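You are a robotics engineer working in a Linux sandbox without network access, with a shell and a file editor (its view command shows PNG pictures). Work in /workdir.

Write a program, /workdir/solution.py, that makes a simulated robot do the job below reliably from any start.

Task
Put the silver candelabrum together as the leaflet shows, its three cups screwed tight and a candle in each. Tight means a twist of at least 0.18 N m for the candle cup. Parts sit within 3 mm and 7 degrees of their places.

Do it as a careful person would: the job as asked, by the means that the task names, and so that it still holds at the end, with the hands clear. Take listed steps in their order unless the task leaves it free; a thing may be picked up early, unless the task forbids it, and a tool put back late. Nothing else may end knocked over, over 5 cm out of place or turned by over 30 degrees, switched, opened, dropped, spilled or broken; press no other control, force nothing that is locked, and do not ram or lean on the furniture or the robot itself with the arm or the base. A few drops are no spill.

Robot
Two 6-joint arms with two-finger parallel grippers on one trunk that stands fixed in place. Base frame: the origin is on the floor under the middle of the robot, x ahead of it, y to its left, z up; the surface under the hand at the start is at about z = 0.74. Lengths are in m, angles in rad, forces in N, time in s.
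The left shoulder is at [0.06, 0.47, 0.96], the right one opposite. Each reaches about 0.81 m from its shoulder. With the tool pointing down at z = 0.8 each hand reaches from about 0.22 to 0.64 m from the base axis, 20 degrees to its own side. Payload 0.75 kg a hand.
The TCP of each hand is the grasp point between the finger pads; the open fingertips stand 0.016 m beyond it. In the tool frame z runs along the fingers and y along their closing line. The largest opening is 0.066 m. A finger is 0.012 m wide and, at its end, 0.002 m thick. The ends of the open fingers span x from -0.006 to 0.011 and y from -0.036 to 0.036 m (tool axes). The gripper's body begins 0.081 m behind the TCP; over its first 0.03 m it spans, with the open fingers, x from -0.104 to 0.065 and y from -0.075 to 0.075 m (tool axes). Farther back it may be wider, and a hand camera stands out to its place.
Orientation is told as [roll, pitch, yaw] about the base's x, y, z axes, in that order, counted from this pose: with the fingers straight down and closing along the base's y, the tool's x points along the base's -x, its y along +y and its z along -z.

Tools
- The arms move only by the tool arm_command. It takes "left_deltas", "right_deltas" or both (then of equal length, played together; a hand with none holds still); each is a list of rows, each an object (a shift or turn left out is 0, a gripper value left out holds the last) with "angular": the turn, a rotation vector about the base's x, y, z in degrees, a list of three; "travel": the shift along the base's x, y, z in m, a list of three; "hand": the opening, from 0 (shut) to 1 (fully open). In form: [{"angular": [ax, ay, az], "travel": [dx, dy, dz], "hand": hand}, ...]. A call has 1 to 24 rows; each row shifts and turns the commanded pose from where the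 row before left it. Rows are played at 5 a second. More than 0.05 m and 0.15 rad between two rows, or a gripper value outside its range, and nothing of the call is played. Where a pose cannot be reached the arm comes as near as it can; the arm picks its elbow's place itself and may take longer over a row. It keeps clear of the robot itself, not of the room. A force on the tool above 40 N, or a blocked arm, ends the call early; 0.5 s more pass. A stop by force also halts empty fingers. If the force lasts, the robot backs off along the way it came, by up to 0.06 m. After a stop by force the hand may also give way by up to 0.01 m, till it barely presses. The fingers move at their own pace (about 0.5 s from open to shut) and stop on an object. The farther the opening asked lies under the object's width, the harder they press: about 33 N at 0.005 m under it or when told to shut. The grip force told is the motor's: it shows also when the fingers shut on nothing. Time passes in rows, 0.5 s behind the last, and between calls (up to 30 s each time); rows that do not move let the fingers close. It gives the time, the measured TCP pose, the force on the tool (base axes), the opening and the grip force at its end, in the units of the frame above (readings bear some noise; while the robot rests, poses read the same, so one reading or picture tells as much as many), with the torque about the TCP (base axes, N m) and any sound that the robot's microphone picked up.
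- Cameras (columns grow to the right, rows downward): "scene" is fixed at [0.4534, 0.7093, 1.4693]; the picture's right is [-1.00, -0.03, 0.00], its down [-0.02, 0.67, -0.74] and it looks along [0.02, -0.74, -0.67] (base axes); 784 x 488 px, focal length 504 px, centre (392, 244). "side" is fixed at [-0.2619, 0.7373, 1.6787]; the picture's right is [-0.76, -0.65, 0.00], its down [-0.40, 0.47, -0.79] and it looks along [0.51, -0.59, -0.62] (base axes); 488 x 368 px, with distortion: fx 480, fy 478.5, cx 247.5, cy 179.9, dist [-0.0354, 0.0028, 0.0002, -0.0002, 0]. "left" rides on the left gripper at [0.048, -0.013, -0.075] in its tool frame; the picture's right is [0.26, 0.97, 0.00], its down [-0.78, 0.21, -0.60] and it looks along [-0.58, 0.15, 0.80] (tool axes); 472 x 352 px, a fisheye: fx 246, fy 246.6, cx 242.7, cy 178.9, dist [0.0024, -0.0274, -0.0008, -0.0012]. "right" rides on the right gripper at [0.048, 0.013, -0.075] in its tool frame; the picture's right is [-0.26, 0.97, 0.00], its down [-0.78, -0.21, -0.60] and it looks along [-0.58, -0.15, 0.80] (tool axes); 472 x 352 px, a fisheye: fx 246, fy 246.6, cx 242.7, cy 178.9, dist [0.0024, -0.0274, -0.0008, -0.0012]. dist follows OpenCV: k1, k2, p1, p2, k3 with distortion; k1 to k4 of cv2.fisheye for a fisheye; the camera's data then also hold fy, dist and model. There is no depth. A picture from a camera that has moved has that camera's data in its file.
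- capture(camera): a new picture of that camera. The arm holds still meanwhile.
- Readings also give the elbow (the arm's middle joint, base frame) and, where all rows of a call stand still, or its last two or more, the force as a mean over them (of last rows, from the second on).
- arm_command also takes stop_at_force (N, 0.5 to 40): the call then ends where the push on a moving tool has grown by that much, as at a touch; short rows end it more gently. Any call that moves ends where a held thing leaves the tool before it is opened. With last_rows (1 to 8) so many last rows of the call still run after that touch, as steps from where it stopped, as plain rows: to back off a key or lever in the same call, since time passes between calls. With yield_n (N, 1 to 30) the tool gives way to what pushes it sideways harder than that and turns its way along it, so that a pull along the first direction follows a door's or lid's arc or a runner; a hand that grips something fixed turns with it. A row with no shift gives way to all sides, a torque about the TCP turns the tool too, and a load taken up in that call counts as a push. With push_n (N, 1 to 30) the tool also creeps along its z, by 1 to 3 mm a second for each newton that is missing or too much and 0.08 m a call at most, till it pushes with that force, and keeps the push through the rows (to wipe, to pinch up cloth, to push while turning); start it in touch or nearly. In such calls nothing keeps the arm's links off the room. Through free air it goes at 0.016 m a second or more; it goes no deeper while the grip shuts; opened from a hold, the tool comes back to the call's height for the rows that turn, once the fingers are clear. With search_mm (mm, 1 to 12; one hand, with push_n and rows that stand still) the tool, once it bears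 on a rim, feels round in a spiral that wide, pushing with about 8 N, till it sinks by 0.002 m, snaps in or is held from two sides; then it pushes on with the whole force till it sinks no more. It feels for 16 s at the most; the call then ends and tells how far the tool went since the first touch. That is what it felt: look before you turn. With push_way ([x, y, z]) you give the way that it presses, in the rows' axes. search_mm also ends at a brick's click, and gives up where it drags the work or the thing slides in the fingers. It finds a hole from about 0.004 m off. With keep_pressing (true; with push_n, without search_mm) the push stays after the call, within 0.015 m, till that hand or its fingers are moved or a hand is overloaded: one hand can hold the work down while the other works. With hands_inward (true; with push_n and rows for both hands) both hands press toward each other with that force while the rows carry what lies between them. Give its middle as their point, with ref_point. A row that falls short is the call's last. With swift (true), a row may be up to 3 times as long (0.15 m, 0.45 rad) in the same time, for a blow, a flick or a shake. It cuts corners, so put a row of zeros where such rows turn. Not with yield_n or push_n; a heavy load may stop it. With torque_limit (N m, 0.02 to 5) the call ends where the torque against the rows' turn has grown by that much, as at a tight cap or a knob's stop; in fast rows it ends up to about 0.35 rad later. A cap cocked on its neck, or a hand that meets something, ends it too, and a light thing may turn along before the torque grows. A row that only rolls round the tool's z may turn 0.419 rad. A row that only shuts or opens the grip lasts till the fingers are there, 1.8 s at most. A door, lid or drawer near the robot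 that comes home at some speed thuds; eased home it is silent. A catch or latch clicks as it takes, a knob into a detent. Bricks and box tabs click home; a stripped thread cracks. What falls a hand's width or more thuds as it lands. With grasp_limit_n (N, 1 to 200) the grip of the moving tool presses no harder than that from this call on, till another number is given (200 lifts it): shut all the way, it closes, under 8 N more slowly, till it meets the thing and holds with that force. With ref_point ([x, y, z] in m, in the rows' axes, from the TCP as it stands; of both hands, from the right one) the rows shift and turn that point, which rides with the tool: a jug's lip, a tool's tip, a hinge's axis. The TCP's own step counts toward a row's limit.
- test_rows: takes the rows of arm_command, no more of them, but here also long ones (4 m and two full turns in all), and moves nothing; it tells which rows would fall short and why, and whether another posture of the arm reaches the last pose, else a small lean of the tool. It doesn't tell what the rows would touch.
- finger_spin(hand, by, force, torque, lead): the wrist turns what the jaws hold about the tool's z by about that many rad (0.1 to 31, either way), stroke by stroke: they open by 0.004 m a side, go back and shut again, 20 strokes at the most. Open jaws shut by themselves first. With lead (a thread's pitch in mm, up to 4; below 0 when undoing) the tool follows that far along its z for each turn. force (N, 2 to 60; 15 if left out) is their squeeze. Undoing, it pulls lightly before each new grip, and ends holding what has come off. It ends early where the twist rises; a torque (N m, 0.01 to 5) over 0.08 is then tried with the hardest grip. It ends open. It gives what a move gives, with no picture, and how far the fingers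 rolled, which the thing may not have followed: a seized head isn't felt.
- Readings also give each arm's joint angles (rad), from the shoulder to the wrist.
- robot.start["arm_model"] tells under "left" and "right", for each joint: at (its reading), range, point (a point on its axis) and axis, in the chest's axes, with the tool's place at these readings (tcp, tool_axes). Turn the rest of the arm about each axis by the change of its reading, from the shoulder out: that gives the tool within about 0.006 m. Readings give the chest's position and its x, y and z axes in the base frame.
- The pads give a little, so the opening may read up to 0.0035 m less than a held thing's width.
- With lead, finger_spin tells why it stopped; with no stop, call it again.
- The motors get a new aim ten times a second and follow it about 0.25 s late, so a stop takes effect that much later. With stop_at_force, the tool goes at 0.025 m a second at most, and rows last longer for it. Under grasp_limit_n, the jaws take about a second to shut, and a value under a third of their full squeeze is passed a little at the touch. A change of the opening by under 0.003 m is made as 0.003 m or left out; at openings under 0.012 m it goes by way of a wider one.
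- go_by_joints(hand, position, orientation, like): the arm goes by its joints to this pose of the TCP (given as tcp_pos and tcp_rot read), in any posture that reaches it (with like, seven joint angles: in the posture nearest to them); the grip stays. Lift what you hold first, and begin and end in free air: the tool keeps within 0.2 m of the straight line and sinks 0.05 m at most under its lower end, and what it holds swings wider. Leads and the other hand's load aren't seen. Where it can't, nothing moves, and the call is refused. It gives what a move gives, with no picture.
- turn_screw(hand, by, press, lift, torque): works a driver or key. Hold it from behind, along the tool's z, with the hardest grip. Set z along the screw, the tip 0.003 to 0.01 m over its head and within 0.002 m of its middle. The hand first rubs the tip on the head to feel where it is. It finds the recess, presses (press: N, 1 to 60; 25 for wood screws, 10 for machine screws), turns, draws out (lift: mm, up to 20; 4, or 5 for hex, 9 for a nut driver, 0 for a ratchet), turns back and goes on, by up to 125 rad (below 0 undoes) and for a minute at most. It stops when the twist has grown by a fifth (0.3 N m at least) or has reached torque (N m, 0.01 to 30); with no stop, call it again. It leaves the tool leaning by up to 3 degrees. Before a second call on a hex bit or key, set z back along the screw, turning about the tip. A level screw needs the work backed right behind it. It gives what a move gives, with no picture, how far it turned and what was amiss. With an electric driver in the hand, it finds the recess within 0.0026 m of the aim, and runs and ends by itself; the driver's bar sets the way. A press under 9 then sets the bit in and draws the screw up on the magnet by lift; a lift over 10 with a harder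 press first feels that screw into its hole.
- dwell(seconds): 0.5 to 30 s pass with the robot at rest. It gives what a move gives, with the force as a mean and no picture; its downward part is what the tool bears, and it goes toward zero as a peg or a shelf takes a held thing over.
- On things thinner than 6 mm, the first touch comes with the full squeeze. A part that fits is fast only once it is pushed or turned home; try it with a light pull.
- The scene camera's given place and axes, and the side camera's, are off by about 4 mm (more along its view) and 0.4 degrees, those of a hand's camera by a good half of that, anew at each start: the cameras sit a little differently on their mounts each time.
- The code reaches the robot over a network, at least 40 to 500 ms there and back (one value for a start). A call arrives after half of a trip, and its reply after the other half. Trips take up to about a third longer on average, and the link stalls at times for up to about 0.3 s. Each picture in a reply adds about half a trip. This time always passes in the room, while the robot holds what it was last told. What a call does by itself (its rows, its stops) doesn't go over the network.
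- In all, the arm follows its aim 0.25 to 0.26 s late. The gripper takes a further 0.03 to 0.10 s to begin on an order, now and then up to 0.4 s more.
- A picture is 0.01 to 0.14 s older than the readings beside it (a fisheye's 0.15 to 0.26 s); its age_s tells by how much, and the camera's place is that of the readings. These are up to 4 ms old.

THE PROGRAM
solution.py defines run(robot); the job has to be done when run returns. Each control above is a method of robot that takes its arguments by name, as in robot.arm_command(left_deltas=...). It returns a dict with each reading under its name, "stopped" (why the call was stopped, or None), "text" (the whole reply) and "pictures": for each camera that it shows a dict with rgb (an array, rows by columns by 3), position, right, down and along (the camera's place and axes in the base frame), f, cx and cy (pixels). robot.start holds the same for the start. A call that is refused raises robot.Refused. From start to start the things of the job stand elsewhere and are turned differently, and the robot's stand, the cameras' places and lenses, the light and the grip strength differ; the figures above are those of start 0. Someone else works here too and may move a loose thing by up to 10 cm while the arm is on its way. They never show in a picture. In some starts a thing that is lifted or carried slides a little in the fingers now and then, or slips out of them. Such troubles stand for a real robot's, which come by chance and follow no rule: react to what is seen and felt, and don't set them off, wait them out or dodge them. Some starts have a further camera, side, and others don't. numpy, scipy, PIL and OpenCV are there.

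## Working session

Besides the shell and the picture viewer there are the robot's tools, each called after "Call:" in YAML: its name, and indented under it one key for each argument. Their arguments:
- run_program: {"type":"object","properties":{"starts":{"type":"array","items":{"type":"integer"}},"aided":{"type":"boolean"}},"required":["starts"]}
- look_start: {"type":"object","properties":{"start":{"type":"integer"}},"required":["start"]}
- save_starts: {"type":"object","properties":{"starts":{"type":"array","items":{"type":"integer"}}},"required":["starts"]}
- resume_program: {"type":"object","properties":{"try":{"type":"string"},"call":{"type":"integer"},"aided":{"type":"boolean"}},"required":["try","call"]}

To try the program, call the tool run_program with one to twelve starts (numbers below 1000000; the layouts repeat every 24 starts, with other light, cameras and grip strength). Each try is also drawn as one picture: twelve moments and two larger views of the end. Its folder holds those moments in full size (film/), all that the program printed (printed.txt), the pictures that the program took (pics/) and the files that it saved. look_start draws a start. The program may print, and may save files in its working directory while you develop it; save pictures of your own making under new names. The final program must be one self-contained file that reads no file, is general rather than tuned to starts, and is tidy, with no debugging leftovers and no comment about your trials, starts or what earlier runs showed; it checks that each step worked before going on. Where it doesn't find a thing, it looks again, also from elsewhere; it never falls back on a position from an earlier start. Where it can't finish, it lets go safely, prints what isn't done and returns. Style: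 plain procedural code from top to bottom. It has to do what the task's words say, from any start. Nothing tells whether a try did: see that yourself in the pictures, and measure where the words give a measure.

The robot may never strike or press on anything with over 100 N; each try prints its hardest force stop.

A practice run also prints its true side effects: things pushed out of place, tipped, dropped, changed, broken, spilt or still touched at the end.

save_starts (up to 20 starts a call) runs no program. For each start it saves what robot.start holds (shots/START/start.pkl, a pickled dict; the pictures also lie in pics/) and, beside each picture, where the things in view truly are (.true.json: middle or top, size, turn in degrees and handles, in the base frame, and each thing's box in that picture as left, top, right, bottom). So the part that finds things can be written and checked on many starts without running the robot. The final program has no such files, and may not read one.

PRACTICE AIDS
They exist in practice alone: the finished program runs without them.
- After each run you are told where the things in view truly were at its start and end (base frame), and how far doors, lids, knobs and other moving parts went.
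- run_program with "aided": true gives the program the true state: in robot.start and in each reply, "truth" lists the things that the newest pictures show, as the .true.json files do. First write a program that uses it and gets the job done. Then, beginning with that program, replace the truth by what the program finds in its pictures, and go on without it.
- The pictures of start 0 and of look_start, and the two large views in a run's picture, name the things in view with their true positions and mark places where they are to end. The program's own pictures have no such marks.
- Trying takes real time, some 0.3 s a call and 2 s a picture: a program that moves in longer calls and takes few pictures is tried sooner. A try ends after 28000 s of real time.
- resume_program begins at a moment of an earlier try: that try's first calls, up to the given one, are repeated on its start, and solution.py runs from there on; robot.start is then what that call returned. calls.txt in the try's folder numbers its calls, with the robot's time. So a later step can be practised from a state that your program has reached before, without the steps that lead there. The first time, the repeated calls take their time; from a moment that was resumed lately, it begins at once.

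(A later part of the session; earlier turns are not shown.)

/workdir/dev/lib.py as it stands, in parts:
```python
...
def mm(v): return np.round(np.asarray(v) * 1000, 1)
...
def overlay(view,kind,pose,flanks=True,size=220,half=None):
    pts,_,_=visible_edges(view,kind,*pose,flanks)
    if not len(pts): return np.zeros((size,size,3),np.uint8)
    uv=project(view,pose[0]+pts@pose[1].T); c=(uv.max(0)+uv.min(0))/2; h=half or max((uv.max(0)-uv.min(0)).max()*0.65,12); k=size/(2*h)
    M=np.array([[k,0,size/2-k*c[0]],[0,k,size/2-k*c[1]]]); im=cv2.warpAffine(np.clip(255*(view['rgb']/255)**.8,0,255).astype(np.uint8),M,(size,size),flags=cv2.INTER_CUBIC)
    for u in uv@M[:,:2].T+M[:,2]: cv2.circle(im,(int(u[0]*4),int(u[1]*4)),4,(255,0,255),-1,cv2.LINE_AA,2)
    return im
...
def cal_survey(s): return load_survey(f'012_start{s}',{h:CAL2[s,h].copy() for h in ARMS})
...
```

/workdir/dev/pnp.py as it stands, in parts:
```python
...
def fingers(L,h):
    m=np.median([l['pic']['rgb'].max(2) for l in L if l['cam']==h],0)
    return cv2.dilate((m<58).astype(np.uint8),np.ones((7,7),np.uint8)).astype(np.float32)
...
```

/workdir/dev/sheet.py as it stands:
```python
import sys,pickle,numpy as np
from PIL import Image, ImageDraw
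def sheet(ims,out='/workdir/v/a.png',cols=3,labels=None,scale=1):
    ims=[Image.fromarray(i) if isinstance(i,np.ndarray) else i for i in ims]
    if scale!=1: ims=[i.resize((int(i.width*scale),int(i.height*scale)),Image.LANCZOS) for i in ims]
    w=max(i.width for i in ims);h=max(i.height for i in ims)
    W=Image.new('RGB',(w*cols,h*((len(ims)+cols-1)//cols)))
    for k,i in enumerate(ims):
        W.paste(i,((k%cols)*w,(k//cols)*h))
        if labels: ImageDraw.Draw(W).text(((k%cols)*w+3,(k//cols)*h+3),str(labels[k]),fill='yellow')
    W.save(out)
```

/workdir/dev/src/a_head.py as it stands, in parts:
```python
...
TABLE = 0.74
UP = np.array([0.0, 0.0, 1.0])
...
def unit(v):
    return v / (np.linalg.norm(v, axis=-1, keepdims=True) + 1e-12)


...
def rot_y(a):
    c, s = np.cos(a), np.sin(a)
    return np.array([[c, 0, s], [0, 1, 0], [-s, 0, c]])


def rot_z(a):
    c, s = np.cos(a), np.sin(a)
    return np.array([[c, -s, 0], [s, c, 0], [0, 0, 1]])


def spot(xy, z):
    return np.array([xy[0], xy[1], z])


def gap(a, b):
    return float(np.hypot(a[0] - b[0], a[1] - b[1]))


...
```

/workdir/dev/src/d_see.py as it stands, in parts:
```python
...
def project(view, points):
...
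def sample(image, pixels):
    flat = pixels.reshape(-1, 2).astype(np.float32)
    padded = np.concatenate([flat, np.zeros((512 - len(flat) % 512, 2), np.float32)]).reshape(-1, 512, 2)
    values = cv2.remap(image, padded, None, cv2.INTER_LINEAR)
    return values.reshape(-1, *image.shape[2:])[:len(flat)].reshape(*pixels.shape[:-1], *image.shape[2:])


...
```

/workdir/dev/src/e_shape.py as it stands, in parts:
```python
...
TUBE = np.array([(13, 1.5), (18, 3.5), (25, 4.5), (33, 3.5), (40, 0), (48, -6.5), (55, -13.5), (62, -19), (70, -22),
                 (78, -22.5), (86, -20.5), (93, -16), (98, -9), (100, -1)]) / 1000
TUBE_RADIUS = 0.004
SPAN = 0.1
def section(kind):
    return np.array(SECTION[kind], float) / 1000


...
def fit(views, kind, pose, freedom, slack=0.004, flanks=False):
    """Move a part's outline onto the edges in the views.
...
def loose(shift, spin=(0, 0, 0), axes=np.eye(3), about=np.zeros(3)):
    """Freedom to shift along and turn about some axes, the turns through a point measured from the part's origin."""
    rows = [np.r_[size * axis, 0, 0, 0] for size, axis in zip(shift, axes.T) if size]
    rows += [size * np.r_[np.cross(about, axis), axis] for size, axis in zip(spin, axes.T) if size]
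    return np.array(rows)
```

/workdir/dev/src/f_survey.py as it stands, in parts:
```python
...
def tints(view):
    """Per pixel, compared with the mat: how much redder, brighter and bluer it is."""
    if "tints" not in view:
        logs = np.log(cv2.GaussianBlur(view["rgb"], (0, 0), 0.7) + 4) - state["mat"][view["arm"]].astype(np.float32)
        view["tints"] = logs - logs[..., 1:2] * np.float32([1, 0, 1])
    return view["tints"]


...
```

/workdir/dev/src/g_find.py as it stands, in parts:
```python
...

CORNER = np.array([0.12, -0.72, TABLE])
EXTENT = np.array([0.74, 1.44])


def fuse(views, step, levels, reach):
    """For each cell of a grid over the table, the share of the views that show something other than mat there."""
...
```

Call:
run_program:
  starts: [0,9,24,33,48]
  aided: true

```text
start 0: the program ran to its end; ended at 10 s after 5 calls; force stops 0; side effects: none; picture: runs/019_start0/film.png
truly, at the start (base frame, m): candelabrum foot middle [0.458, -0.026, 0.822], turned 48.0 degrees; reel collar middle [0.467, 0.201, 0.748], turned -30.0 degrees; fluted stem middle [0.399, 0.108, 0.764], turned -119.0 degrees; gilt knop middle [0.617, 0.115, 0.749], turned 125.0 degrees; silver branch middle [0.533, 0.323, 0.753], turned 5.0 degrees; plain riser middle [0.542, 0.123, 0.753], turned 148.0 degrees; drip pan middle [0.298, -0.101, 0.745], turned 4.0 degrees; gilt nozzle middle [0.32, 0.015, 0.751], turned 147.0 degrees; red candle middle [0.528, -0.302, 0.779], turned -95.0 degrees; drip pan middle [0.331, -0.269, 0.745], turned -71.0 degrees; gilt nozzle middle [0.471, -0.214, 0.751], turned -25.0 degrees; red candle middle [0.452, -0.359, 0.779], turned 4.0 degrees; drip pan middle [0.35, -0.384, 0.745], turned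 -87.0 degrees; gilt nozzle middle [0.498, -0.408, 0.751], turned 83.0 degrees; red candle middle [0.615, -0.005, 0.779], turned -133.0 degrees; candle cup middle [0.629, -0.116, 0.758], turned 174.0 degrees
truly, at the end (base frame, m): candelabrum foot middle [0.458, -0.026, 0.822], turned 48.0 degrees; reel collar middle [0.467, 0.201, 0.748], turned -30.0 degrees; fluted stem middle [0.399, 0.108, 0.764], turned -119.0 degrees; gilt knop middle [0.617, 0.115, 0.749], turned 125.0 degrees; silver branch middle [0.533, 0.323, 0.753], turned 5.0 degrees; plain riser middle [0.542, 0.123, 0.753], turned 148.0 degrees; drip pan middle [0.298, -0.101, 0.745], turned 4.0 degrees; gilt nozzle middle [0.32, 0.015, 0.751], turned 147.0 degrees; red candle middle [0.528, -0.302, 0.779], turned -95.0 degrees; drip pan middle [0.331, -0.269, 0.745], turned -71.0 degrees; gilt nozzle middle [0.471, -0.214, 0.751], turned -25.0 degrees; red candle middle [0.452, -0.359, 0.779], turned 4.0 degrees; drip pan middle [0.35, -0.384, 0.745], turned -87.0 degrees; gilt nozzle middle [0.498, -0.408, 0.751], turned 83.0 degrees; red candle middle [0.615, -0.005, 0.779], turned -133.0 degrees; candle cup middle [0.629, -0.116, 0.758], turned 174.0 degrees
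[({}, 25.9, 25.8), ({'grasp_limit_n': 25}, 19.3, 18.1), ({'grasp_limit_n': 200}, 25.5, 25.5)]

start 9: the program ran to its end; ended at 9 s after 5 calls; force stops 0; side effects: none; picture: runs/019_start9/film.png
truly, at the start (base frame, m): candelabrum foot middle [0.335, -0.169, 0.822], turned -11.0 degrees; reel collar middle [0.322, 0.359, 0.748], turned 144.0 degrees; fluted stem middle [0.355, 0.291, 0.764], turned -178.0 degrees; gilt knop middle [0.488, 0.149, 0.749], turned 62.0 degrees; silver branch middle [0.51, 0.423, 0.753], turned 153.0 degrees; plain riser middle [0.552, 0.241, 0.753], turned -69.0 degrees; drip pan middle [0.321, -0.33, 0.745], turned 173.0 degrees; gilt nozzle middle [0.459, -0.025, 0.751], turned 25.0 degrees; red candle middle [0.457, -0.275, 0.779], turned -109.0 degrees; drip pan middle [0.325, 0.171, 0.745], turned 40.0 degrees; gilt nozzle middle [0.384, -0.002, 0.751], turned 57.0 degrees; red candle middle [0.549, -0.016, 0.779], turned 132.0 degrees; drip pan middle [0.588, -0.32, 0.745], turned 113.0 degrees; gilt nozzle middle [0.656, -0.229, 0.751], turned 91.0 degrees; red candle middle [0.593, 0.145, 0.779], turned 178.0 degrees; candle cup middle [0.59, 0.063, 0.758], turned 171.0 degrees
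truly, at the end (base frame, m): candelabrum foot middle [0.335, -0.169, 0.822], turned -11.0 degrees; reel collar middle [0.322, 0.359, 0.748], turned 144.0 degrees; fluted stem middle [0.355, 0.291, 0.764], turned -178.0 degrees; gilt knop middle [0.488, 0.149, 0.749], turned 62.0 degrees; silver branch middle [0.51, 0.423, 0.753], turned 153.0 degrees; plain riser middle [0.552, 0.241, 0.753], turned -69.0 degrees; drip pan middle [0.321, -0.33, 0.745], turned 173.0 degrees; gilt nozzle middle [0.459, -0.025, 0.751], turned 25.0 degrees; red candle middle [0.457, -0.275, 0.779], turned -109.0 degrees; drip pan middle [0.325, 0.171, 0.745], turned 40.0 degrees; gilt nozzle middle [0.384, -0.002, 0.751], turned 57.0 degrees; red candle middle [0.549, -0.016, 0.779], turned 132.0 degrees; drip pan middle [0.588, -0.32, 0.745], turned 113.0 degrees; gilt nozzle middle [0.656, -0.229, 0.751], turned 91.0 degrees; red candle middle [0.593, 0.145, 0.779], turned 178.0 degrees; candle cup middle [0.59, 0.063, 0.758], turned 171.0 degrees
[({}, 16.1, 16.4), ({'grasp_limit_n': 25}, 16.1, 15.3), ({'grasp_limit_n': 200}, 15.8, 16.0)]

start 24: the program ran to its end; ended at 8 s after 5 calls; force stops 0; side effects: none; picture: runs/019_start24/film.png
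truly, at the start (base frame, m): candelabrum foot middle [0.458, -0.026, 0.822], turned 48.0 degrees; reel collar middle [0.467, 0.201, 0.748], turned -30.0 degrees; fluted stem middle [0.399, 0.109, 0.764], turned -119.0 degrees; gilt knop middle [0.617, 0.115, 0.749], turned 125.0 degrees; silver branch middle [0.533, 0.324, 0.753], turned 5.0 degrees; plain riser middle [0.542, 0.123, 0.753], turned 148.0 degrees; drip pan middle [0.298, -0.1, 0.745], turned 4.0 degrees; gilt nozzle middle [0.32, 0.015, 0.751], turned 147.0 degrees; red candle middle [0.528, -0.302, 0.779], turned -95.0 degrees; drip pan middle [0.331, -0.269, 0.745], turned -71.0 degrees; gilt nozzle middle [0.471, -0.214, 0.751], turned -25.0 degrees; red candle middle [0.452, -0.359, 0.779], turned 4.0 degrees; drip pan middle [0.35, -0.383, 0.745], turned -87.0 degrees; gilt nozzle middle [0.498, -0.408, 0.751], turned 83.0 degrees; red candle middle [0.615, -0.004, 0.779], turned -133.0 degrees; candle cup middle [0.629, -0.116, 0.758], turned 174.0 degrees
truly, at the end (base frame, m): candelabrum foot middle [0.458, -0.026, 0.822], turned 48.0 degrees; reel collar middle [0.467, 0.201, 0.748], turned -30.0 degrees; fluted stem middle [0.399, 0.109, 0.764], turned -119.0 degrees; gilt knop middle [0.617, 0.115, 0.749], turned 125.0 degrees; silver branch middle [0.533, 0.324, 0.753], turned 5.0 degrees; plain riser middle [0.542, 0.123, 0.753], turned 148.0 degrees; drip pan middle [0.298, -0.1, 0.745], turned 4.0 degrees; gilt nozzle middle [0.32, 0.015, 0.751], turned 147.0 degrees; red candle middle [0.528, -0.302, 0.779], turned -95.0 degrees; drip pan middle [0.331, -0.269, 0.745], turned -71.0 degrees; gilt nozzle middle [0.471, -0.214, 0.751], turned -25.0 degrees; red candle middle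 [0.452, -0.359, 0.779], turned 4.0 degrees; drip pan middle [0.35, -0.383, 0.745], turned -87.0 degrees; gilt nozzle middle [0.498, -0.408, 0.751], turned 83.0 degrees; red candle middle [0.615, -0.004, 0.779], turned -133.0 degrees; candle cup middle [0.629, -0.116, 0.758], turned 174.0 degrees
[({}, 16.2, 15.8), ({'grasp_limit_n': 25}, 16.1, 14.4), ({'grasp_limit_n': 200}, 15.4, 15.5)]

start 33: the program ran to its end; ended at 11 s after 5 calls; force stops 0; side effects: none; picture: runs/019_start33/film.png
truly, at the start (base frame, m): candelabrum foot middle [0.335, -0.169, 0.822], turned -11.0 degrees; reel collar middle [0.322, 0.359, 0.748], turned 144.0 degrees; fluted stem middle [0.355, 0.291, 0.764], turned -178.0 degrees; gilt knop middle [0.488, 0.149, 0.749], turned 62.0 degrees; silver branch middle [0.51, 0.423, 0.753], turned 153.0 degrees; plain riser middle [0.552, 0.241, 0.753], turned -69.0 degrees; drip pan middle [0.321, -0.33, 0.745], turned 173.0 degrees; gilt nozzle middle [0.459, -0.025, 0.751], turned 25.0 degrees; red candle middle [0.457, -0.275, 0.779], turned -109.0 degrees; drip pan middle [0.325, 0.171, 0.745], turned 40.0 degrees; gilt nozzle middle [0.384, -0.002, 0.751], turned 57.0 degrees; red candle middle [0.549, -0.016, 0.779], turned 132.0 degrees; drip pan middle [0.588, -0.32, 0.745], turned 113.0 degrees; gilt nozzle middle [0.656, -0.229, 0.751], turned 91.0 degrees; red candle middle [0.593, 0.145, 0.779], turned 178.0 degrees; candle cup middle [0.59, 0.063, 0.758], turned 171.0 degrees
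truly, at the end (base frame, m): candelabrum foot middle [0.335, -0.169, 0.822], turned -11.0 degrees; reel collar middle [0.322, 0.359, 0.748], turned 144.0 degrees; fluted stem middle [0.355, 0.291, 0.764], turned -178.0 degrees; gilt knop middle [0.488, 0.149, 0.749], turned 62.0 degrees; silver branch middle [0.51, 0.423, 0.753], turned 153.0 degrees; plain riser middle [0.552, 0.241, 0.753], turned -69.0 degrees; drip pan middle [0.321, -0.33, 0.745], turned 173.0 degrees; gilt nozzle middle [0.459, -0.025, 0.751], turned 25.0 degrees; red candle middle [0.457, -0.275, 0.779], turned -109.0 degrees; drip pan middle [0.325, 0.171, 0.745], turned 40.0 degrees; gilt nozzle middle [0.384, -0.002, 0.751], turned 57.0 degrees; red candle middle [0.549, -0.016, 0.779], turned 132.0 degrees; drip pan middle [0.588, -0.32, 0.745], turned 113.0 degrees; gilt nozzle middle [0.656, -0.229, 0.751], turned 91.0 degrees; red candle middle [0.593, 0.145, 0.779], turned 178.0 degrees; candle cup middle [0.59, 0.063, 0.758], turned 171.0 degrees
[({}, 25.5, 25.9), ({'grasp_limit_n': 25}, 21.0, 20.9), ({'grasp_limit_n': 200}, 23.8, 25.6)]

start 48: the program ran to its end; ended at 9 s after 5 calls; force stops 0; side effects: none; picture: runs/019_start48/film.png
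truly, at the start (base frame, m): candelabrum foot middle [0.458, -0.026, 0.822], turned 48.0 degrees; reel collar middle [0.467, 0.201, 0.748], turned -30.0 degrees; fluted stem middle [0.399, 0.108, 0.764], turned -119.0 degrees; gilt knop middle [0.617, 0.115, 0.749], turned 125.0 degrees; silver branch middle [0.533, 0.323, 0.753], turned 5.0 degrees; plain riser middle [0.542, 0.123, 0.753], turned 148.0 degrees; drip pan middle [0.298, -0.101, 0.745], turned 4.0 degrees; gilt nozzle middle [0.32, 0.015, 0.751], turned 147.0 degrees; red candle middle [0.528, -0.302, 0.779], turned -95.0 degrees; drip pan middle [0.331, -0.269, 0.745], turned -71.0 degrees; gilt nozzle middle [0.471, -0.214, 0.751], turned -25.0 degrees; red candle middle [0.452, -0.359, 0.779], turned 4.0 degrees; drip pan middle [0.35, -0.384, 0.745], turned -87.0 degrees; gilt nozzle middle [0.498, -0.408, 0.751], turned 83.0 degrees; red candle middle [0.615, -0.005, 0.779], turned -133.0 degrees; candle cup middle [0.629, -0.116, 0.758], turned 174.0 degrees
truly, at the end (base frame, m): candelabrum foot middle [0.458, -0.026, 0.822], turned 48.0 degrees; reel collar middle [0.467, 0.201, 0.748], turned -30.0 degrees; fluted stem middle [0.399, 0.108, 0.764], turned -119.0 degrees; gilt knop middle [0.617, 0.115, 0.749], turned 125.0 degrees; silver branch middle [0.533, 0.323, 0.753], turned 5.0 degrees; plain riser middle [0.542, 0.123, 0.753], turned 148.0 degrees; drip pan middle [0.298, -0.101, 0.745], turned 4.0 degrees; gilt nozzle middle [0.32, 0.015, 0.751], turned 147.0 degrees; red candle middle [0.528, -0.302, 0.779], turned -95.0 degrees; drip pan middle [0.331, -0.269, 0.745], turned -71.0 degrees; gilt nozzle middle [0.471, -0.214, 0.751], turned -25.0 degrees; red candle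 middle [0.452, -0.359, 0.779], turned 4.0 degrees; drip pan middle [0.35, -0.384, 0.745], turned -87.0 degrees; gilt nozzle middle [0.498, -0.408, 0.751], turned 83.0 degrees; red candle middle [0.615, -0.005, 0.779], turned -133.0 degrees; candle cup middle [0.629, -0.116, 0.758], turned 174.0 degrees
[({}, 18.2, 18.7), ({'grasp_limit_n': 25}, 20.6, 20.5), ({'grasp_limit_n': 200}, 20.9, 20.6)]
```

```bash
cd /workdir; cat >> dev/src/g_find.py <<'E'


@functools.cache
def surface(kind):
    """Points all over a part, in its own axes."""
    if kind == "branch":
        line = np.insert(TUBE, 1, 0, axis=1)
        line = np.concatenate([np.linspace(a, b, 6) for a, b in zip(line, line[1:])])
        ball = TUBE_RADIUS * unit(np.array([c for c in itertools.product((-1, 0, 1), repeat=3) if any(c)]))
        half = np.concatenate([(line[:, None] + ball).reshape(-1, 3), surface("seat") + [SPAN, 0, 0]])
        return np.concatenate([surface("hub"), half, half * [-1, 1, 1]])
    corners = section(kind)
    rings = np.concatenate([np.linspace(a, b, int(np.linalg.norm(b - a) / 0.001) + 2) for a, b in zip(corners, corners[1:])])
    angles = [np.linspace(0, 2 * np.pi, int(r * 5000) + 4) for r, _ in rings]
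    return np.concatenate([np.stack([r * np.cos(a), r * np.sin(a), z + 0 * a], 1) for (r, z), a in zip(rings, angles)])


def resting(kind, xy, heading, tilt):
    """The pose of a part that rests on the table with its axis tilted toward a heading."""
    axes = rot_z(heading) @ rot_y(tilt) @ (rot_z(np.pi / 2) if kind == "branch" else np.eye(3))
    return spot(xy, TABLE - (surface(kind) @ axes[2]).min()), axes


def stencil(kind, heading, tilt):
    """Cells of the fused grid that lie on a resting part's upper side, and cells just beside it."""
    p, axes = resting(kind, (0, 0), heading, tilt)
    points = p + surface(kind) @ axes.T
    middle = int(np.abs(points[:, :2]).max() / CELL) + 6
    heights = np.full((2 * middle + 1,) * 2, -1.0)
    np.maximum.at(heights, tuple(np.round(points[:, :2] / CELL).astype(int).T + middle), points[:, 2] - TABLE)
    outside, nearest = ndimage.distance_transform_edt(heights < 0, return_indices=True)
    levels = np.abs(ndimage.grey_dilation(heights, 3)[tuple(nearest)][..., None] - 0.001 - LEVELS).argmin(2)
    groups = []
    for mask in (ndimage.binary_erosion(ndimage.binary_fill_holes(heights >= 0)), (outside > 0.9) & (outside < 2.1)):
        cells = np.c_[np.argwhere(mask) - middle, levels[mask]]
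        groups.append(cells[np.random.default_rng(0).permutation(len(cells))[:90]])
    return groups


def proposals(filled, kind, tilt, count):
    """The poses at which a resting part's stencil matches the fused grid best."""
    border = 70
    padded = np.pad(filled, ((border, border), (border, border), (0, 0)))
    cells = np.argwhere(ndimage.maximum_filter(filled.max(2) > 0.75, 3 if tilt % 180 == 0 else 9))
    cells = cells if tilt % 180 == 0 else cells[(cells % 2 == 0).all(1)]
    strides = np.array(padded.strides) // padded.itemsize
    bases = (cells + border) @ strides[:2]
    headings = np.radians([0] if tilt % 180 == 0 else np.arange(0, 360, 4 if kind == "branch" else 15))
    scores = []
    for heading in headings:
        on, off = (padded.ravel()[bases[:, None] + group @ strides].mean(1) for group in stencil(kind, heading, np.radians(tilt)))
        scores.append(on - off)
    best, heading = np.max(scores, 0), headings[np.argmax(scores, 0)]
    found = []
    while len(found) < count and best.max() > 0.25:
        k = best.argmax()
        found.append((best[k], resting(kind, CORNER[:2] + CELL * cells[k], heading[k], np.radians(tilt))))
        best[np.linalg.norm(cells - cells[k], axis=1) * CELL < 0.014] = 0
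    return found


def best_views(views, p, count=4):
    """The nearest views that show a point clear of the fingers."""
    seeing = [v for v in views if sample(v["clear"], project(v, p + 0.012 * np.r_[np.eye(3), -np.eye(3)])).min() > 0.99]
    return sorted(seeing, key=lambda v: np.linalg.norm(v["origin"] - p))[:count]


def colour(views, kind, pose):
    """How much redder and bluer than the mat a part's upper side is."""
    points = pose[0] + surface(kind)[::37] @ pose[1].T
    points = points[points[:, 2] > np.median(points[:, 2])]
    return np.median(np.concatenate([sample(tints(v), project(v, points)) for v in views]), axis=0)[[0, 2]]
E
python3 - <<'E'
import re
p='/workdir/dev/src/g_find.py'; s=open(p).read()
s=s.replace('EXTENT = np.array([0.74, 1.44])\n','EXTENT = np.array([0.74, 1.44])\nCELL = 0.002\nLEVELS = np.arange(0.002, 0.052, 0.003)\n'); open(p,'w').write(s)
E
cat > dev/t2.py <<'E'
exec(open('/workdir/dev/lib.py').read())
import time
for s in (0,6,13):
    V,T=cal_survey(s); t=time.time(); F,W=fuse(V,CELL,LEVELS,0.33); print('start',s,'fuse',time.time()-t)
    for kind,tilt,n in (('foot',0,2),('collar',0,6),('stem',0,6),('knop',0,6),('riser',0,6),('pan',0,6),('cup',0,8),('nozzle',0,8),('candle',0,6),('branch',90,3),('branch',35,2)):
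        t=time.time(); out=[]
        for sc,pose in proposals(F,kind,tilt,n):
            vs=best_views(V,pose[0]+UP*.015)
            if not vs: continue
            fr=loose([.003,.003,.001]) if tilt==0 else loose([.003,.003,.003],[.1,.1,.1])
            pose,sh,cnt=fit(vs,kind,pose,fr,0.004,kind in('candle','branch','stem'))
            near=min(T,key=lambda t:gap(t['centre'],pose[0])); d=gap(near['centre'],pose[0])
            out.append('%s:%.2f/%.2f(%.1f,%.1f)'%(near['name'].split()[-1][:4] if d<.03 else '%.2f,%.2f'%tuple(pose[0][:2]),sc,sh,*colour(vs,kind,pose)))
        print(kind,tilt,'%.1fs'%(time.time()-t),' '.join(out))
E
python3 dev/t2.py
```

```text
start 0 fuse 3.812333822250366
foot 0 0.1s foot:0.96/0.39(0.2,0.1) 0.59,0.66:0.61/0.19(0.2,0.0)
collar 0 0.2s knop:0.86/0.20(0.2,-0.3) coll:0.75/0.80(0.1,0.1) 0.52,-0.61:0.64/0.29(0.1,0.0) 0.25,0.70:0.63/0.15(0.3,-0.1) 0.60,-0.61:0.63/0.21(0.3,-0.0) 0.53,-0.70:0.60/0.28(0.1,0.0)
stem 0 0.3s 0.49,-0.15:0.69/0.23(0.1,0.1) cup:0.59/0.32(0.2,0.0) 0.44,-0.29:0.59/0.25(0.1,0.0) 0.69,0.71:0.57/0.12(0.2,0.0) 0.71,-0.68:0.53/0.07(0.2,0.0) 0.71,0.71:0.53/0.15(0.2,0.0)
knop 0 0.2s knop:0.73/0.67(0.3,-0.6) 0.26,0.70:0.63/0.14(0.3,-0.1) 0.26,-0.71:0.62/0.17(0.3,-0.1) 0.53,-0.61:0.62/0.34(0.2,0.0) 0.60,-0.60:0.61/0.31(0.3,-0.0) 0.45,-0.69:0.60/0.58(0.1,0.0)
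riser 0 0.2s rise:0.76/0.74(0.1,0.1) 0.37,-0.69:0.73/0.37(0.1,0.0) 0.44,-0.68:0.73/0.28(0.1,-0.0) 0.60,-0.70:0.65/0.12(0.1,-0.0) 0.26,-0.71:0.61/0.13(0.3,-0.1) 0.37,-0.62:0.57/0.29(0.1,0.0)
pan 0 0.2s pan:0.96/0.60(0.1,0.0) pan:0.94/0.70(0.1,0.0) pan:0.76/0.62(0.2,0.0) nozz:0.65/0.11(0.1,-0.1) coll:0.62/0.13(0.0,0.0) nozz:0.61/0.17(0.1,-0.0)
cup 0 0.2s cup:0.88/0.85(0.1,0.0) 0.49,-0.15:0.82/0.76(0.1,0.1) 0.44,-0.29:0.77/0.80(0.1,0.0) 0.25,0.70:0.60/0.08(0.2,-0.0) coll:0.55/0.23(0.1,0.1) 0.60,-0.69:0.53/0.09(0.0,-0.0) 0.26,-0.63:0.52/0.08(0.2,-0.1) 0.26,-0.70:0.51/0.08(0.2,-0.1)
nozzle 0 0.2s coll:0.76/0.21(0.1,0.1) knop:0.71/0.15(0.1,-0.1) cup:0.64/0.30(0.1,0.0) nozz:0.60/0.76(0.2,-0.4) 0.26,0.70:0.58/0.10(0.2,-0.1) nozz:0.57/0.86(0.2,-0.3) 0.26,-0.70:0.56/0.11(0.2,-0.1) 0.60,-0.60:0.55/0.20(0.1,-0.0)
candle 0 0.2s stem:0.70/0.17(0.1,0.1) 0.60,-0.68:0.66/0.16(-0.0,-0.0) 0.36,-0.67:0.65/0.13(-0.0,-0.0) 0.43,-0.67:0.62/0.07(-0.0,-0.0) 0.55,0.71:0.61/0.10(0.0,0.0) 0.26,0.63:0.54/0.36(0.2,-0.0)
branch 90 3.5s bran:0.67/0.41(0.1,0.0) 0.26,0.65:0.38/0.26(0.2,-0.1) 0.52,-0.69:0.36/0.13(0.0,-0.0)
branch 35 3.4s 0.69,-0.06:0.36/0.19(0.2,0.0) 0.70,0.04:0.36/0.14(0.2,0.0)
start 6 fuse 3.4681386947631836
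foot 0 0.1s foot:0.96/0.41(0.2,0.1) 0.39,0.67:0.72/0.20(0.4,-0.2)
collar 0 0.2s coll:0.82/0.77(0.2,0.1) knop:0.80/0.29(0.2,-0.2) rise:0.67/0.19(0.1,0.0) 0.59,-0.61:0.64/0.21(0.2,-0.0) 0.53,-0.61:0.64/0.26(0.1,0.0) 0.25,0.70:0.63/0.13(0.3,-0.1)
stem 0 0.3s 0.30,-0.22:0.63/0.23(0.2,0.0) 0.68,-0.12:0.57/0.25(0.2,0.0) 0.13,-0.05:0.51/0.06(0.2,0.1) cand:0.51/0.15(0.9,0.0) 0.25,0.70:0.51/0.14(0.2,-0.1) cup:0.49/0.23(0.2,0.0)
knop 0 0.2s knop:0.68/0.84(0.2,-0.3) 0.26,0.70:0.62/0.20(0.3,-0.1) rise:0.61/0.30(0.1,0.1) 0.53,-0.61:0.60/0.35(0.1,0.0) 0.59,-0.61:0.59/0.24(0.3,-0.0) 0.60,-0.51:0.58/0.19(0.3,-0.0)
riser 0 0.2s rise:0.74/0.77(0.2,0.1) 0.36,-0.60:0.68/0.21(0.1,0.0) 0.44,-0.60:0.62/0.21(0.1,0.0) 0.61,0.70:0.58/0.25(0.3,-0.1) 0.26,0.71:0.55/0.11(0.3,-0.1) 0.59,-0.61:0.55/0.14(0.3,-0.0)
pan 0 0.2s pan:0.93/0.64(0.2,0.0) pan:0.91/0.63(0.1,0.0) pan:0.86/0.57(0.2,0.1) nozz:0.64/0.12(0.1,-0.0) coll:0.63/0.12(0.0,0.0) 0.14,0.59:0.61/0.12(0.2,0.0)
cup 0 0.2s 0.69,-0.12:0.81/0.84(0.1,0.0) cup:0.76/0.85(0.2,0.0) 0.30,-0.21:0.65/0.70(0.2,0.0) 0.25,0.71:0.60/0.08(0.2,-0.0) coll:0.56/0.20(0.1,0.1) 0.25,0.64:0.50/0.07(0.2,-0.0) 0.25,0.68:0.49/0.08(0.2,-0.0) cand:0.47/0.14(0.3,0.0)
nozzle 0 0.2s coll:0.79/0.21(0.1,0.1) 0.70,-0.12:0.62/0.34(0.1,0.0) knop:0.60/0.24(0.1,-0.1) nozz:0.59/0.69(0.3,-0.5) rise:0.56/0.24(0.1,0.0) 0.26,0.70:0.55/0.11(0.2,-0.1) 0.52,-0.60:0.55/0.25(0.1,0.0) nozz:0.54/0.86(0.2,-0.1)
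candle 0 0.2s 0.44,-0.70:0.71/0.10(0.0,0.0) 0.32,0.71:0.65/0.16(0.2,0.0) stem:0.61/0.20(0.1,0.0) 0.60,0.68:0.59/0.09(-0.0,-0.0) 0.16,0.62:0.54/0.22(0.2,0.0) 0.46,-0.71:0.52/0.14(0.1,0.0)
branch 90 3.5s 0.26,0.65:0.40/0.27(0.3,-0.1) bran:0.37/0.20(0.1,0.0) 0.13,0.55:0.36/0.09(0.2,0.0)
branch 35 3.5s bran:0.46/0.46(0.2,0.0) 0.70,-0.61:0.40/0.08(0.1,0.0)
start 13 fuse 3.3858754634857178
foot 0 0.1s foot:0.97/0.41(0.2,0.1) foot:0.61/0.11(0.2,0.1)
collar 0 0.2s knop:0.83/0.24(0.1,-0.1) coll:0.75/0.69(0.1,0.1) 0.45,-0.61:0.65/0.21(0.0,-0.0) 0.60,-0.65:0.63/0.27(0.3,-0.0) 0.53,-0.70:0.62/0.16(0.1,0.0) 0.60,-0.71:0.62/0.15(0.2,-0.0)
stem 0 0.2s 0.71,-0.70:0.69/0.11(0.2,0.0) 0.31,0.70:0.64/0.35(0.2,0.1) 0.52,-0.29:0.63/0.26(0.1,0.1) 0.72,-0.71:0.62/0.14(0.2,0.0) 0.73,-0.70:0.60/0.10(0.2,0.0) 0.25,0.70:0.60/0.14(0.2,-0.1)
knop 0 0.2s knop:0.68/0.77(0.2,-0.2) 0.25,0.71:0.64/0.11(0.3,-0.1) 0.45,-0.60:0.64/0.47(0.2,-0.1) 0.60,-0.71:0.63/0.21(0.3,-0.0) 0.60,-0.65:0.63/0.36(0.3,-0.0) 0.26,-0.71:0.61/0.18(0.3,-0.1)
riser 0 0.2s rise:0.72/0.69(0.2,0.0) 0.44,-0.66:0.67/0.29(0.1,0.0) 0.37,-0.67:0.66/0.36(0.1,0.0) 0.26,-0.71:0.62/0.13(0.3,-0.1) 0.44,-0.60:0.61/0.29(0.3,-0.2) 0.60,-0.71:0.59/0.21(0.3,-0.0)
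pan 0 0.2s pan:0.96/0.60(0.1,0.0) pan:0.96/0.64(0.1,0.0) pan:0.88/0.51(0.1,0.1) nozz:0.63/0.16(0.0,-0.0) nozz:0.63/0.17(0.0,-0.0) 0.14,-0.58:0.60/0.11(0.2,0.0)
cup 0 0.2s 0.52,-0.30:0.86/0.77(0.1,0.1) cup:0.80/0.83(0.1,0.0) 0.51,-0.04:0.78/0.69(0.1,0.1) 0.59,0.70:0.59/0.33(0.1,0.1) 0.24,0.71:0.59/0.07(0.2,-0.0) 0.25,-0.70:0.59/0.08(0.2,-0.1) 0.60,-0.69:0.56/0.13(0.1,-0.0) cand:0.53/0.15(0.2,0.0)
nozzle 0 0.2s nozz:0.68/0.81(0.2,-0.4) 0.58,0.70:0.66/0.22(0.1,0.1) knop:0.66/0.22(0.1,-0.1) coll:0.65/0.16(0.1,0.0) nozz:0.63/0.72(0.3,-0.6) nozz:0.62/0.81(0.3,-0.5) 0.25,0.70:0.59/0.09(0.2,-0.1) 0.50,0.70:0.57/0.25(0.1,0.1)
candle 0 0.2s 0.43,-0.71:0.86/0.07(-0.0,-0.0) 0.36,-0.72:0.80/0.12(-0.0,-0.0) 0.36,-0.65:0.63/0.09(-0.0,-0.0) 0.24,-0.71:0.62/0.15(0.2,-0.0) 0.59,-0.69:0.60/0.15(-0.0,-0.0) stem:0.60/0.18(0.1,0.0)
branch 90 3.5s bran:0.69/0.40(0.1,0.0) 0.60,-0.71:0.38/0.16(0.0,-0.0) 0.25,0.64:0.37/0.26(0.2,-0.1)
branch 35 3.2s 0.25,0.71:0.38/0.17(0.2,0.0) 0.26,-0.71:0.35/0.09(0.2,-0.0)
```

```bash
cd /workdir; python3 - <<'E'
p='/workdir/dev/src/g_find.py'; s=open(p).read()
s=s.replace("""    middle = int(np.abs(points[:, :2]).max() / CELL) + 6
""","""    if tilt == 0 and kind in ("stem", "candle"):
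        points = points[points[:, 2] > TABLE + 0.044]
    middle = int(np.abs(points[:, :2]).max() / CELL) + 6
""")
s=s.replace("(outside > 0.9) & (outside < 2.1)","(outside > 1.1) & (outside < 3.1)")
s=s.replace("CORNER = np.array([0.12, -0.72, TABLE])\nEXTENT = np.array([0.74, 1.44])","CORNER = np.array([0.12, -0.72, TABLE])\nEXTENT = np.array([0.74, 1.44])")
s=s.replace("""    cells = cells if tilt % 180""","""    cells = cells[(np.abs(CORNER[:2] + CELL * cells - [0.5, 0]) < [0.31, 0.66]).all(1)]
    cells = cells if tilt % 180""")
open(p,'w').write(s)
E
cat > dev/t2.py <<'E'
exec(open('/workdir/dev/lib.py').read())
import time,os
for s in (0,2,6,9,13,17):
    V,T=cal_survey(s); F,W=fuse(V,CELL,LEVELS,0.33); print('start',s)
    for kind,tilt,n in (('foot',0,2),('collar',0,20),('stem',0,20),('knop',0,20),('riser',0,20),('pan',0,20),('cup',0,20),('nozzle',0,20),('candle',0,20)):
        t=time.time(); out=[]
        for k,(sc,pose) in enumerate(proposals(F,kind,tilt,n)):
            vs=best_views(V,pose[0]+UP*.015)
            if not vs: continue
            pose,sh,cnt=fit(vs,kind,pose,loose([.003,.003,.001]),0.004,kind in('candle','branch','stem'))
            near=min(T,key=lambda t:gap(t['centre'],pose[0])); d=gap(near['centre'],pose[0])
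            if sh>.42 or (d<.008 and kind in near['name'].split()[-1]): out.append('#%d %s:%.2f/%.2f(%.2f,%.2f)'%(k,'ok' if d<.008 and kind in near['name'].split()[-1] else near['name'].split()[-1][:4] if d<.02 else '%.2f,%.2f'%tuple(pose[0][:2]),sc,sh,*colour(vs,kind,pose)))
        print(' ',kind,' '.join(out))
E
python3 dev/t2.py
```

```text
start 0
  foot #0 ok:0.99/0.39(0.16,0.06)
  collar #1 ok:0.90/0.80(0.13,0.11) #11 nozz:0.55/0.43(0.18,-0.26)
  stem #0 ok:0.97/0.70(0.13,0.05)
  knop #0 ok:0.88/0.67(0.32,-0.56)
  riser #0 ok:0.88/0.74(0.14,0.09)
  pan #0 ok:0.99/0.60(0.14,0.05) #1 ok:0.99/0.70(0.14,0.04) #2 ok:0.85/0.62(0.15,0.04)
  cup #0 ok:0.91/0.85(0.14,0.01) #1 0.49,-0.15:0.90/0.76(0.14,0.09) #2 0.44,-0.29:0.84/0.80(0.12,0.04)
  nozzle #0 ok:0.87/0.76(0.23,-0.40) #1 ok:0.85/0.86(0.19,-0.28) #3 ok:0.75/0.85(0.19,-0.13)
  candle #14 ok:0.44/0.84(0.98,0.01) #16 ok:0.43/0.82(0.88,0.01)
start 2
  foot #0 ok:0.99/0.43(0.16,0.05)
  collar #1 ok:0.90/0.72(0.15,0.07) #7 0.59,-0.22:0.61/0.44(0.15,0.04)
  stem #0 ok:0.91/0.54(0.10,0.01)
  knop #0 ok:0.91/0.71(0.31,-0.55) #2 0.44,-0.66:0.72/0.46(0.18,-0.10)
  riser #0 ok:0.91/0.79(0.15,0.10)
  pan #0 ok:0.99/0.63(0.14,0.03) #1 ok:0.99/0.53(0.15,0.05) #2 ok:0.99/0.69(0.15,0.03)
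  cup #0 ok:0.92/0.78(0.15,0.07) #1 0.48,-0.38:0.92/0.79(0.14,0.07) #2 0.59,-0.22:0.86/0.81(0.15,0.04)
  nozzle #0 ok:0.92/0.79(0.28,-0.47) #1 ok:0.87/0.81(0.23,-0.37) #2 ok:0.86/0.72(0.32,-0.57)
  candle #1 0.26,-0.63:0.64/0.43(0.26,-0.13) #4 0.26,-0.65:0.52/0.43(0.25,-0.13) #5 rise:0.52/0.45(0.10,0.06) #18 ok:0.40/0.18(0.56,-0.00)
start 6
  foot #0 ok:0.99/0.41(0.16,0.07)
  collar #0 ok:0.94/0.77(0.15,0.08)
  stem #0 ok:0.79/0.59(0.14,0.05)
  knop #1 ok:0.82/0.84(0.22,-0.35) #14 0.44,-0.53:0.52/0.48(0.07,0.02)
  riser #0 ok:0.84/0.78(0.15,0.12)
  pan #0 ok:0.99/0.63(0.15,0.04) #1 ok:0.99/0.64(0.15,0.04) #2 ok:0.98/0.57(0.15,0.06)
  cup #0 0.69,-0.12:0.85/0.84(0.15,0.00) #1 ok:0.81/0.85(0.15,0.01) #2 0.30,-0.21:0.71/0.70(0.16,0.03)
  nozzle #0 ok:0.83/0.69(0.29,-0.47) #2 ok:0.78/0.83(0.18,-0.06) #3 ok:0.77/0.86(0.20,-0.06)
  candle #9 ok:0.42/0.37(0.88,0.02)
start 9
  foot #0 ok:0.94/0.40(0.16,0.06)
  collar #1 ok:0.84/0.78(0.13,0.13) #5 nozz:0.65/0.62(0.30,-0.53) #7 nozz:0.62/0.54(0.32,-0.57)
  stem #0 ok:0.88/0.50(0.11,0.03)
  knop #0 ok:0.89/0.82(0.21,-0.19)
  riser #0 ok:0.89/0.71(0.14,0.12)
  pan #0 ok:0.98/0.59(0.14,0.04) #1 ok:0.98/0.60(0.13,0.06) #2 ok:0.98/0.66(0.14,0.03)
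  cup #0 0.42,0.14:0.95/0.76(0.14,0.06) #1 ok:0.89/0.81(0.14,0.03) #2 0.63,0.01:0.83/0.83(0.14,0.01)
  nozzle #0 ok:0.89/0.75(0.29,-0.48) #1 ok:0.87/0.76(0.31,-0.54) #4 ok:0.71/0.79(0.22,-0.23)
  candle #2 0.26,0.64:0.59/0.45(0.25,-0.11) #9 0.26,0.66:0.45/0.46(0.26,-0.11) #17 ok:0.39/0.84(0.93,0.01)
start 13
  foot #0 ok:0.99/0.40(0.15,0.06)
  collar #1 ok:0.86/0.69(0.12,0.09) #11 nozz:0.58/0.45(0.31,-0.55)
  stem #0 ok:0.92/0.58(0.13,0.02)
  knop #0 ok:0.86/0.77(0.20,-0.25) #3 0.45,-0.60:0.69/0.47(0.18,-0.10)
  riser #0 ok:0.80/0.69(0.16,0.05)
  pan #0 ok:0.99/0.64(0.13,0.03) #1 ok:0.99/0.60(0.13,0.03) #2 ok:0.97/0.51(0.13,0.06)
  cup #0 0.52,-0.30:0.90/0.77(0.12,0.11) #1 0.51,-0.04:0.83/0.69(0.12,0.08) #2 ok:0.83/0.83(0.12,0.01)
  nozzle #0 ok:0.90/0.81(0.21,-0.40) #1 ok:0.87/0.72(0.31,-0.56) #2 ok:0.84/0.81(0.30,-0.51)
  candle #9 ok:0.49/0.76(0.88,0.02) #16 ok:0.42/0.13(0.79,0.01) #18 ok:0.41/0.37(0.98,0.02)
start 17
  foot #0 ok:0.98/0.39(0.16,0.07)
  collar #1 ok:0.91/0.77(0.14,0.09) #9 nozz:0.60/0.43(0.32,-0.59)
  stem #0 ok:0.94/0.68(0.12,0.10)
  knop #0 ok:0.85/0.86(0.23,-0.40) #3 0.45,-0.66:0.68/0.43(0.19,-0.10)
  riser #0 ok:0.82/0.77(0.15,0.06)
  pan #0 ok:1.00/0.65(0.14,0.04) #1 ok:0.99/0.55(0.14,0.07) #2 ok:0.99/0.51(0.14,0.05)
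  cup #0 0.40,-0.39:0.90/0.78(0.14,0.02) #1 0.66,-0.20:0.86/0.86(0.15,0.01) #2 ok:0.80/0.75(0.14,0.08)
  nozzle #0 ok:0.88/0.77(0.24,-0.42) #1 ok:0.87/0.77(0.32,-0.56) #3 ok:0.76/0.75(0.32,-0.57)
  candle #2 0.26,-0.64:0.62/0.45(0.24,-0.13) #6 0.26,-0.65:0.51/0.44(0.25,-0.13) #10 ok:0.49/0.75(0.94,0.02)
```

```bash
cd /workdir; cat > dev/t3.py <<'E'
exec(open('/workdir/dev/lib.py').read())
ims=[]
for s in (0,13):
    V,T=cal_survey(s); F,W=fuse(V,CELL,LEVELS,0.33)
    for kind,tilt in (('branch',90),('foot',0)):
        sc,pose=proposals(F,kind,tilt,1)[0]; vs=best_views(V,pose[0]+UP*.01,5)
        for k in range(2): pose,sh,cnt=fit(vs,kind,pose,loose([.003,.003,.003],[.1,.1,.1]) if tilt else loose([.003,.003,0]),0.004,True)
        print(kind,pose[0],pose[1][2],sh)
        ims+= [overlay(v,kind,pose,True,470) for v in vs[:2 if tilt else 1]]
sheet(ims,cols=3)
E
python3 dev/t3.py
```

```text
branch [0.5349 0.3236 0.7537] [0.0023 1.     0.0081] 0.4137869786399224
foot [ 0.4606 -0.0252  0.74  ] [0. 0. 1.] 0.3059127385600371
branch [0.4187 0.0576 0.7546] [ 0.0066  1.     -0.0044] 0.4025613668640057
foot [ 0.3658 -0.0951  0.74  ] [0. 0. 1.] 0.357487217720266
```

View /workdir/v/a.png

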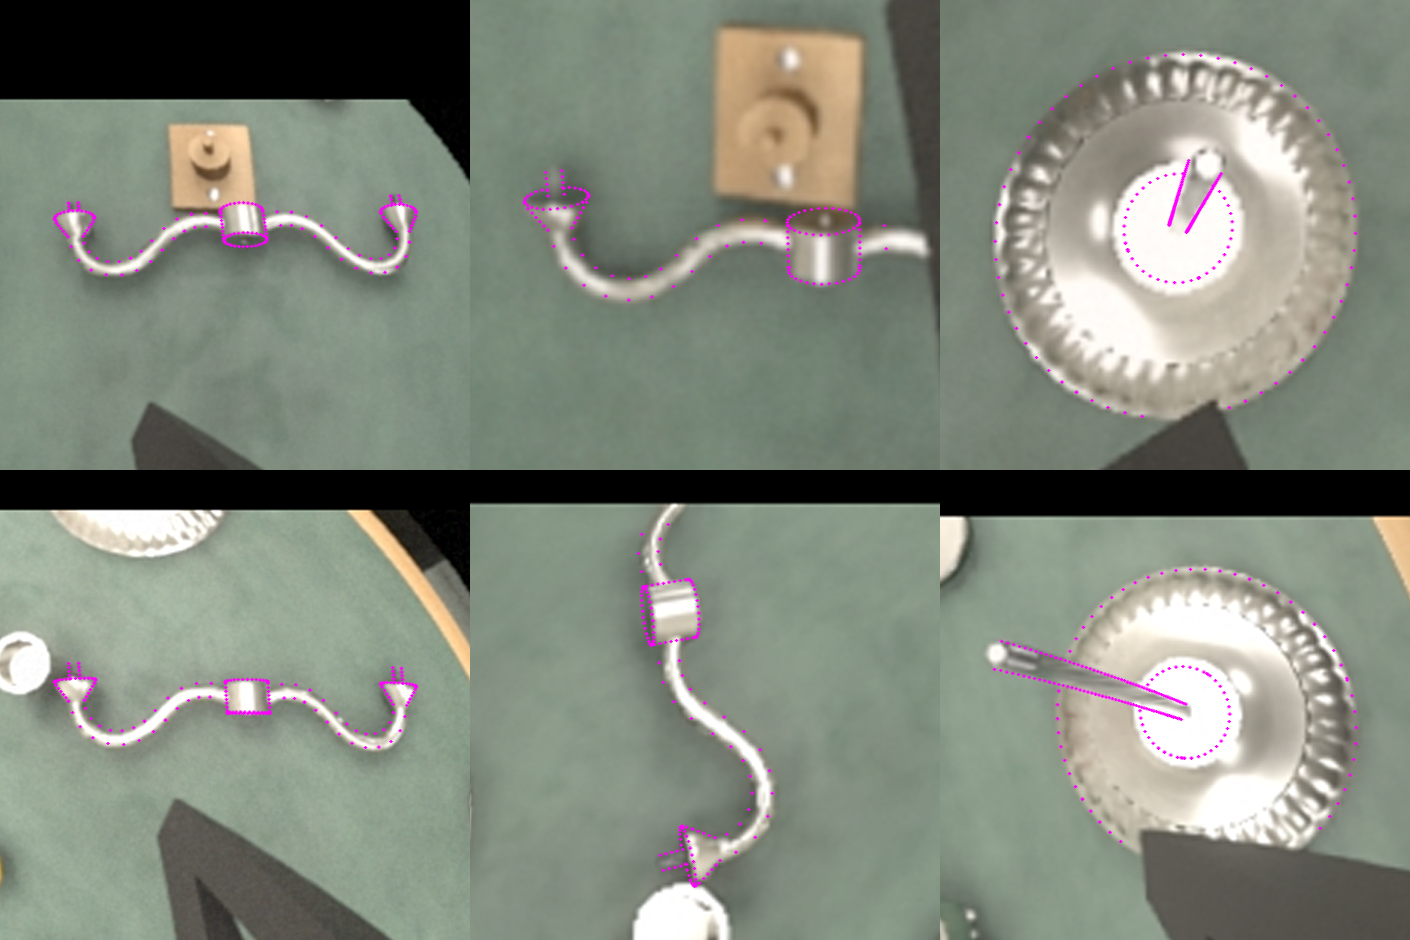

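```bash
cd /workdir; cat > dev/t4.py <<'E'
exec(open('/workdir/dev/lib.py').read())
acc=[];prof=[]
res=0.00025
a,b=np.meshgrid(np.arange(0,.12,res),np.arange(.03,-.035,-res))
for s in (0,9,13,17):
    V,T=cal_survey(s); F,W=fuse(V,CELL,LEVELS,0.33)
    sc,pose=proposals(F,'branch',90,1)[0]; vs=best_views(V,pose[0]+UP*.01,6)
    for k in range(2): pose,sh,cnt=fit(vs,'branch',pose,loose([.003,.003,.001],[.02,.02,.1]),0.004,True)
    for v in V:
        for side in (1,-1):
            P=pose[0]+side*a[...,None]*pose[1][:,0]+b[...,None]*pose[1][:,2]
            d=v['origin']-P; w=(d[...,2]/np.linalg.norm(d,axis=2)>.88)*sample(v['clear'],project(v,P))
            acc.append((sample(tints(v)[...,0].copy(),project(v,P))*w,sample(tints(v)[...,1].copy(),project(v,P))*w,w))
    sc,pose=proposals(F,'foot',0,1)[0]; vs=best_views(V,pose[0]+UP*.01,8); pose,sh,cnt=fit(vs,'foot',pose,loose([.003,.003,0]),0.004)
    rr,zz,an=np.meshgrid(np.arange(0,.07,res),np.arange(.035,-.005,-res*2),np.linspace(0,6.28,48))
    P=pose[0]+np.stack([rr*np.cos(an),rr*np.sin(an),zz],-1)
    num=0;den=0
    for v in vs:
        g=np.log(v['rgb'].sum(2)+30); w=sample(v['clear'],project(v,P)); I=sample(g,project(v,P)); 
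        num=num+(np.abs(np.gradient(I,axis=1))*(w>.99)).sum(2); den=den+(w>.99).sum(2)
    prof.append(num/den)
R,B,W=[sum(x[i] for x in acc) for i in range(3)]; R/=W;B/=W
im=np.dstack([np.clip(R/.16,0,1)*255,np.clip(B*200+60,0,255),np.clip(B*200+60,0,255)]).astype(np.uint8); im=cv2.resize(im,None,fx=2.5,fy=2.5)
for x,z in TUBE: cv2.circle(im,(int(x/res*2.5),int((.03-z)/res*2.5)),3,(0,255,0),-1)
for x in range(0,120,10):
    for z in range(-30,31,10): cv2.circle(im,(int(x*10),int((30-z)*10)),2,(0,0,255),-1)
p=sum(prof); im2=cv2.resize(np.clip(p/p.max()*400,0,255).astype(np.uint8),(1120,640)); im2=np.dstack([im2]*3)
for x in range(0,70,10):
    for z in range(0,31,10): cv2.circle(im2,(int(x*16),int((35-z)*16)),3,(255,0,0),-1)
sheet([im,im2],cols=1,scale=.8)
line=np.insert(TUBE,1,0,axis=1); t=unit(np.gradient(TUBE,axis=0)); n=np.c_[-t[:,1],t[:,0]]; u=np.arange(-.008,.008,.0001); new=[]
for c,m in zip(TUBE,n):
    q=c+u[:,None]*m; val=sample(R.astype(np.float32),np.c_[q[:,0]/res,(.03-q[:,1])/res]); k=val>(val.max()+val.min())/2
    new.append(c+m*u[k].mean()); print(mm(c),mm(new[-1]),mm(np.ptp(u[k])/2))
E
python3 dev/t4.py
```

```text
[13.   1.5] [12.5  2.8] 6.5
[18.   3.5] [18.2  2.9] 4.9
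[25.   4.5] [25.   3.9] 5.2
[33.   3.5] [32.7  2.5] 4.7
[40.  0.] [39.8 -0.4] 4.7
[48.  -6.5] [48.3 -6.2] 5.3
[ 55.  -13.5] [ 55.6 -12.8] 5.5
[ 62. -19.] [ 62.5 -18. ] 5.3
[ 70. -22.] [ 70.1 -21.7] 4.9
[ 78.  -22.5] [ 78.  -22.9] 4.9
[ 86.  -20.5] [ 86.3 -21.2] 4.7
[ 93. -16.] [ 93.3 -16.3] 4.9
[98. -9.] [98. -9.] 5.0
[100.  -1.] [99.5 -0.9] 5.4
```

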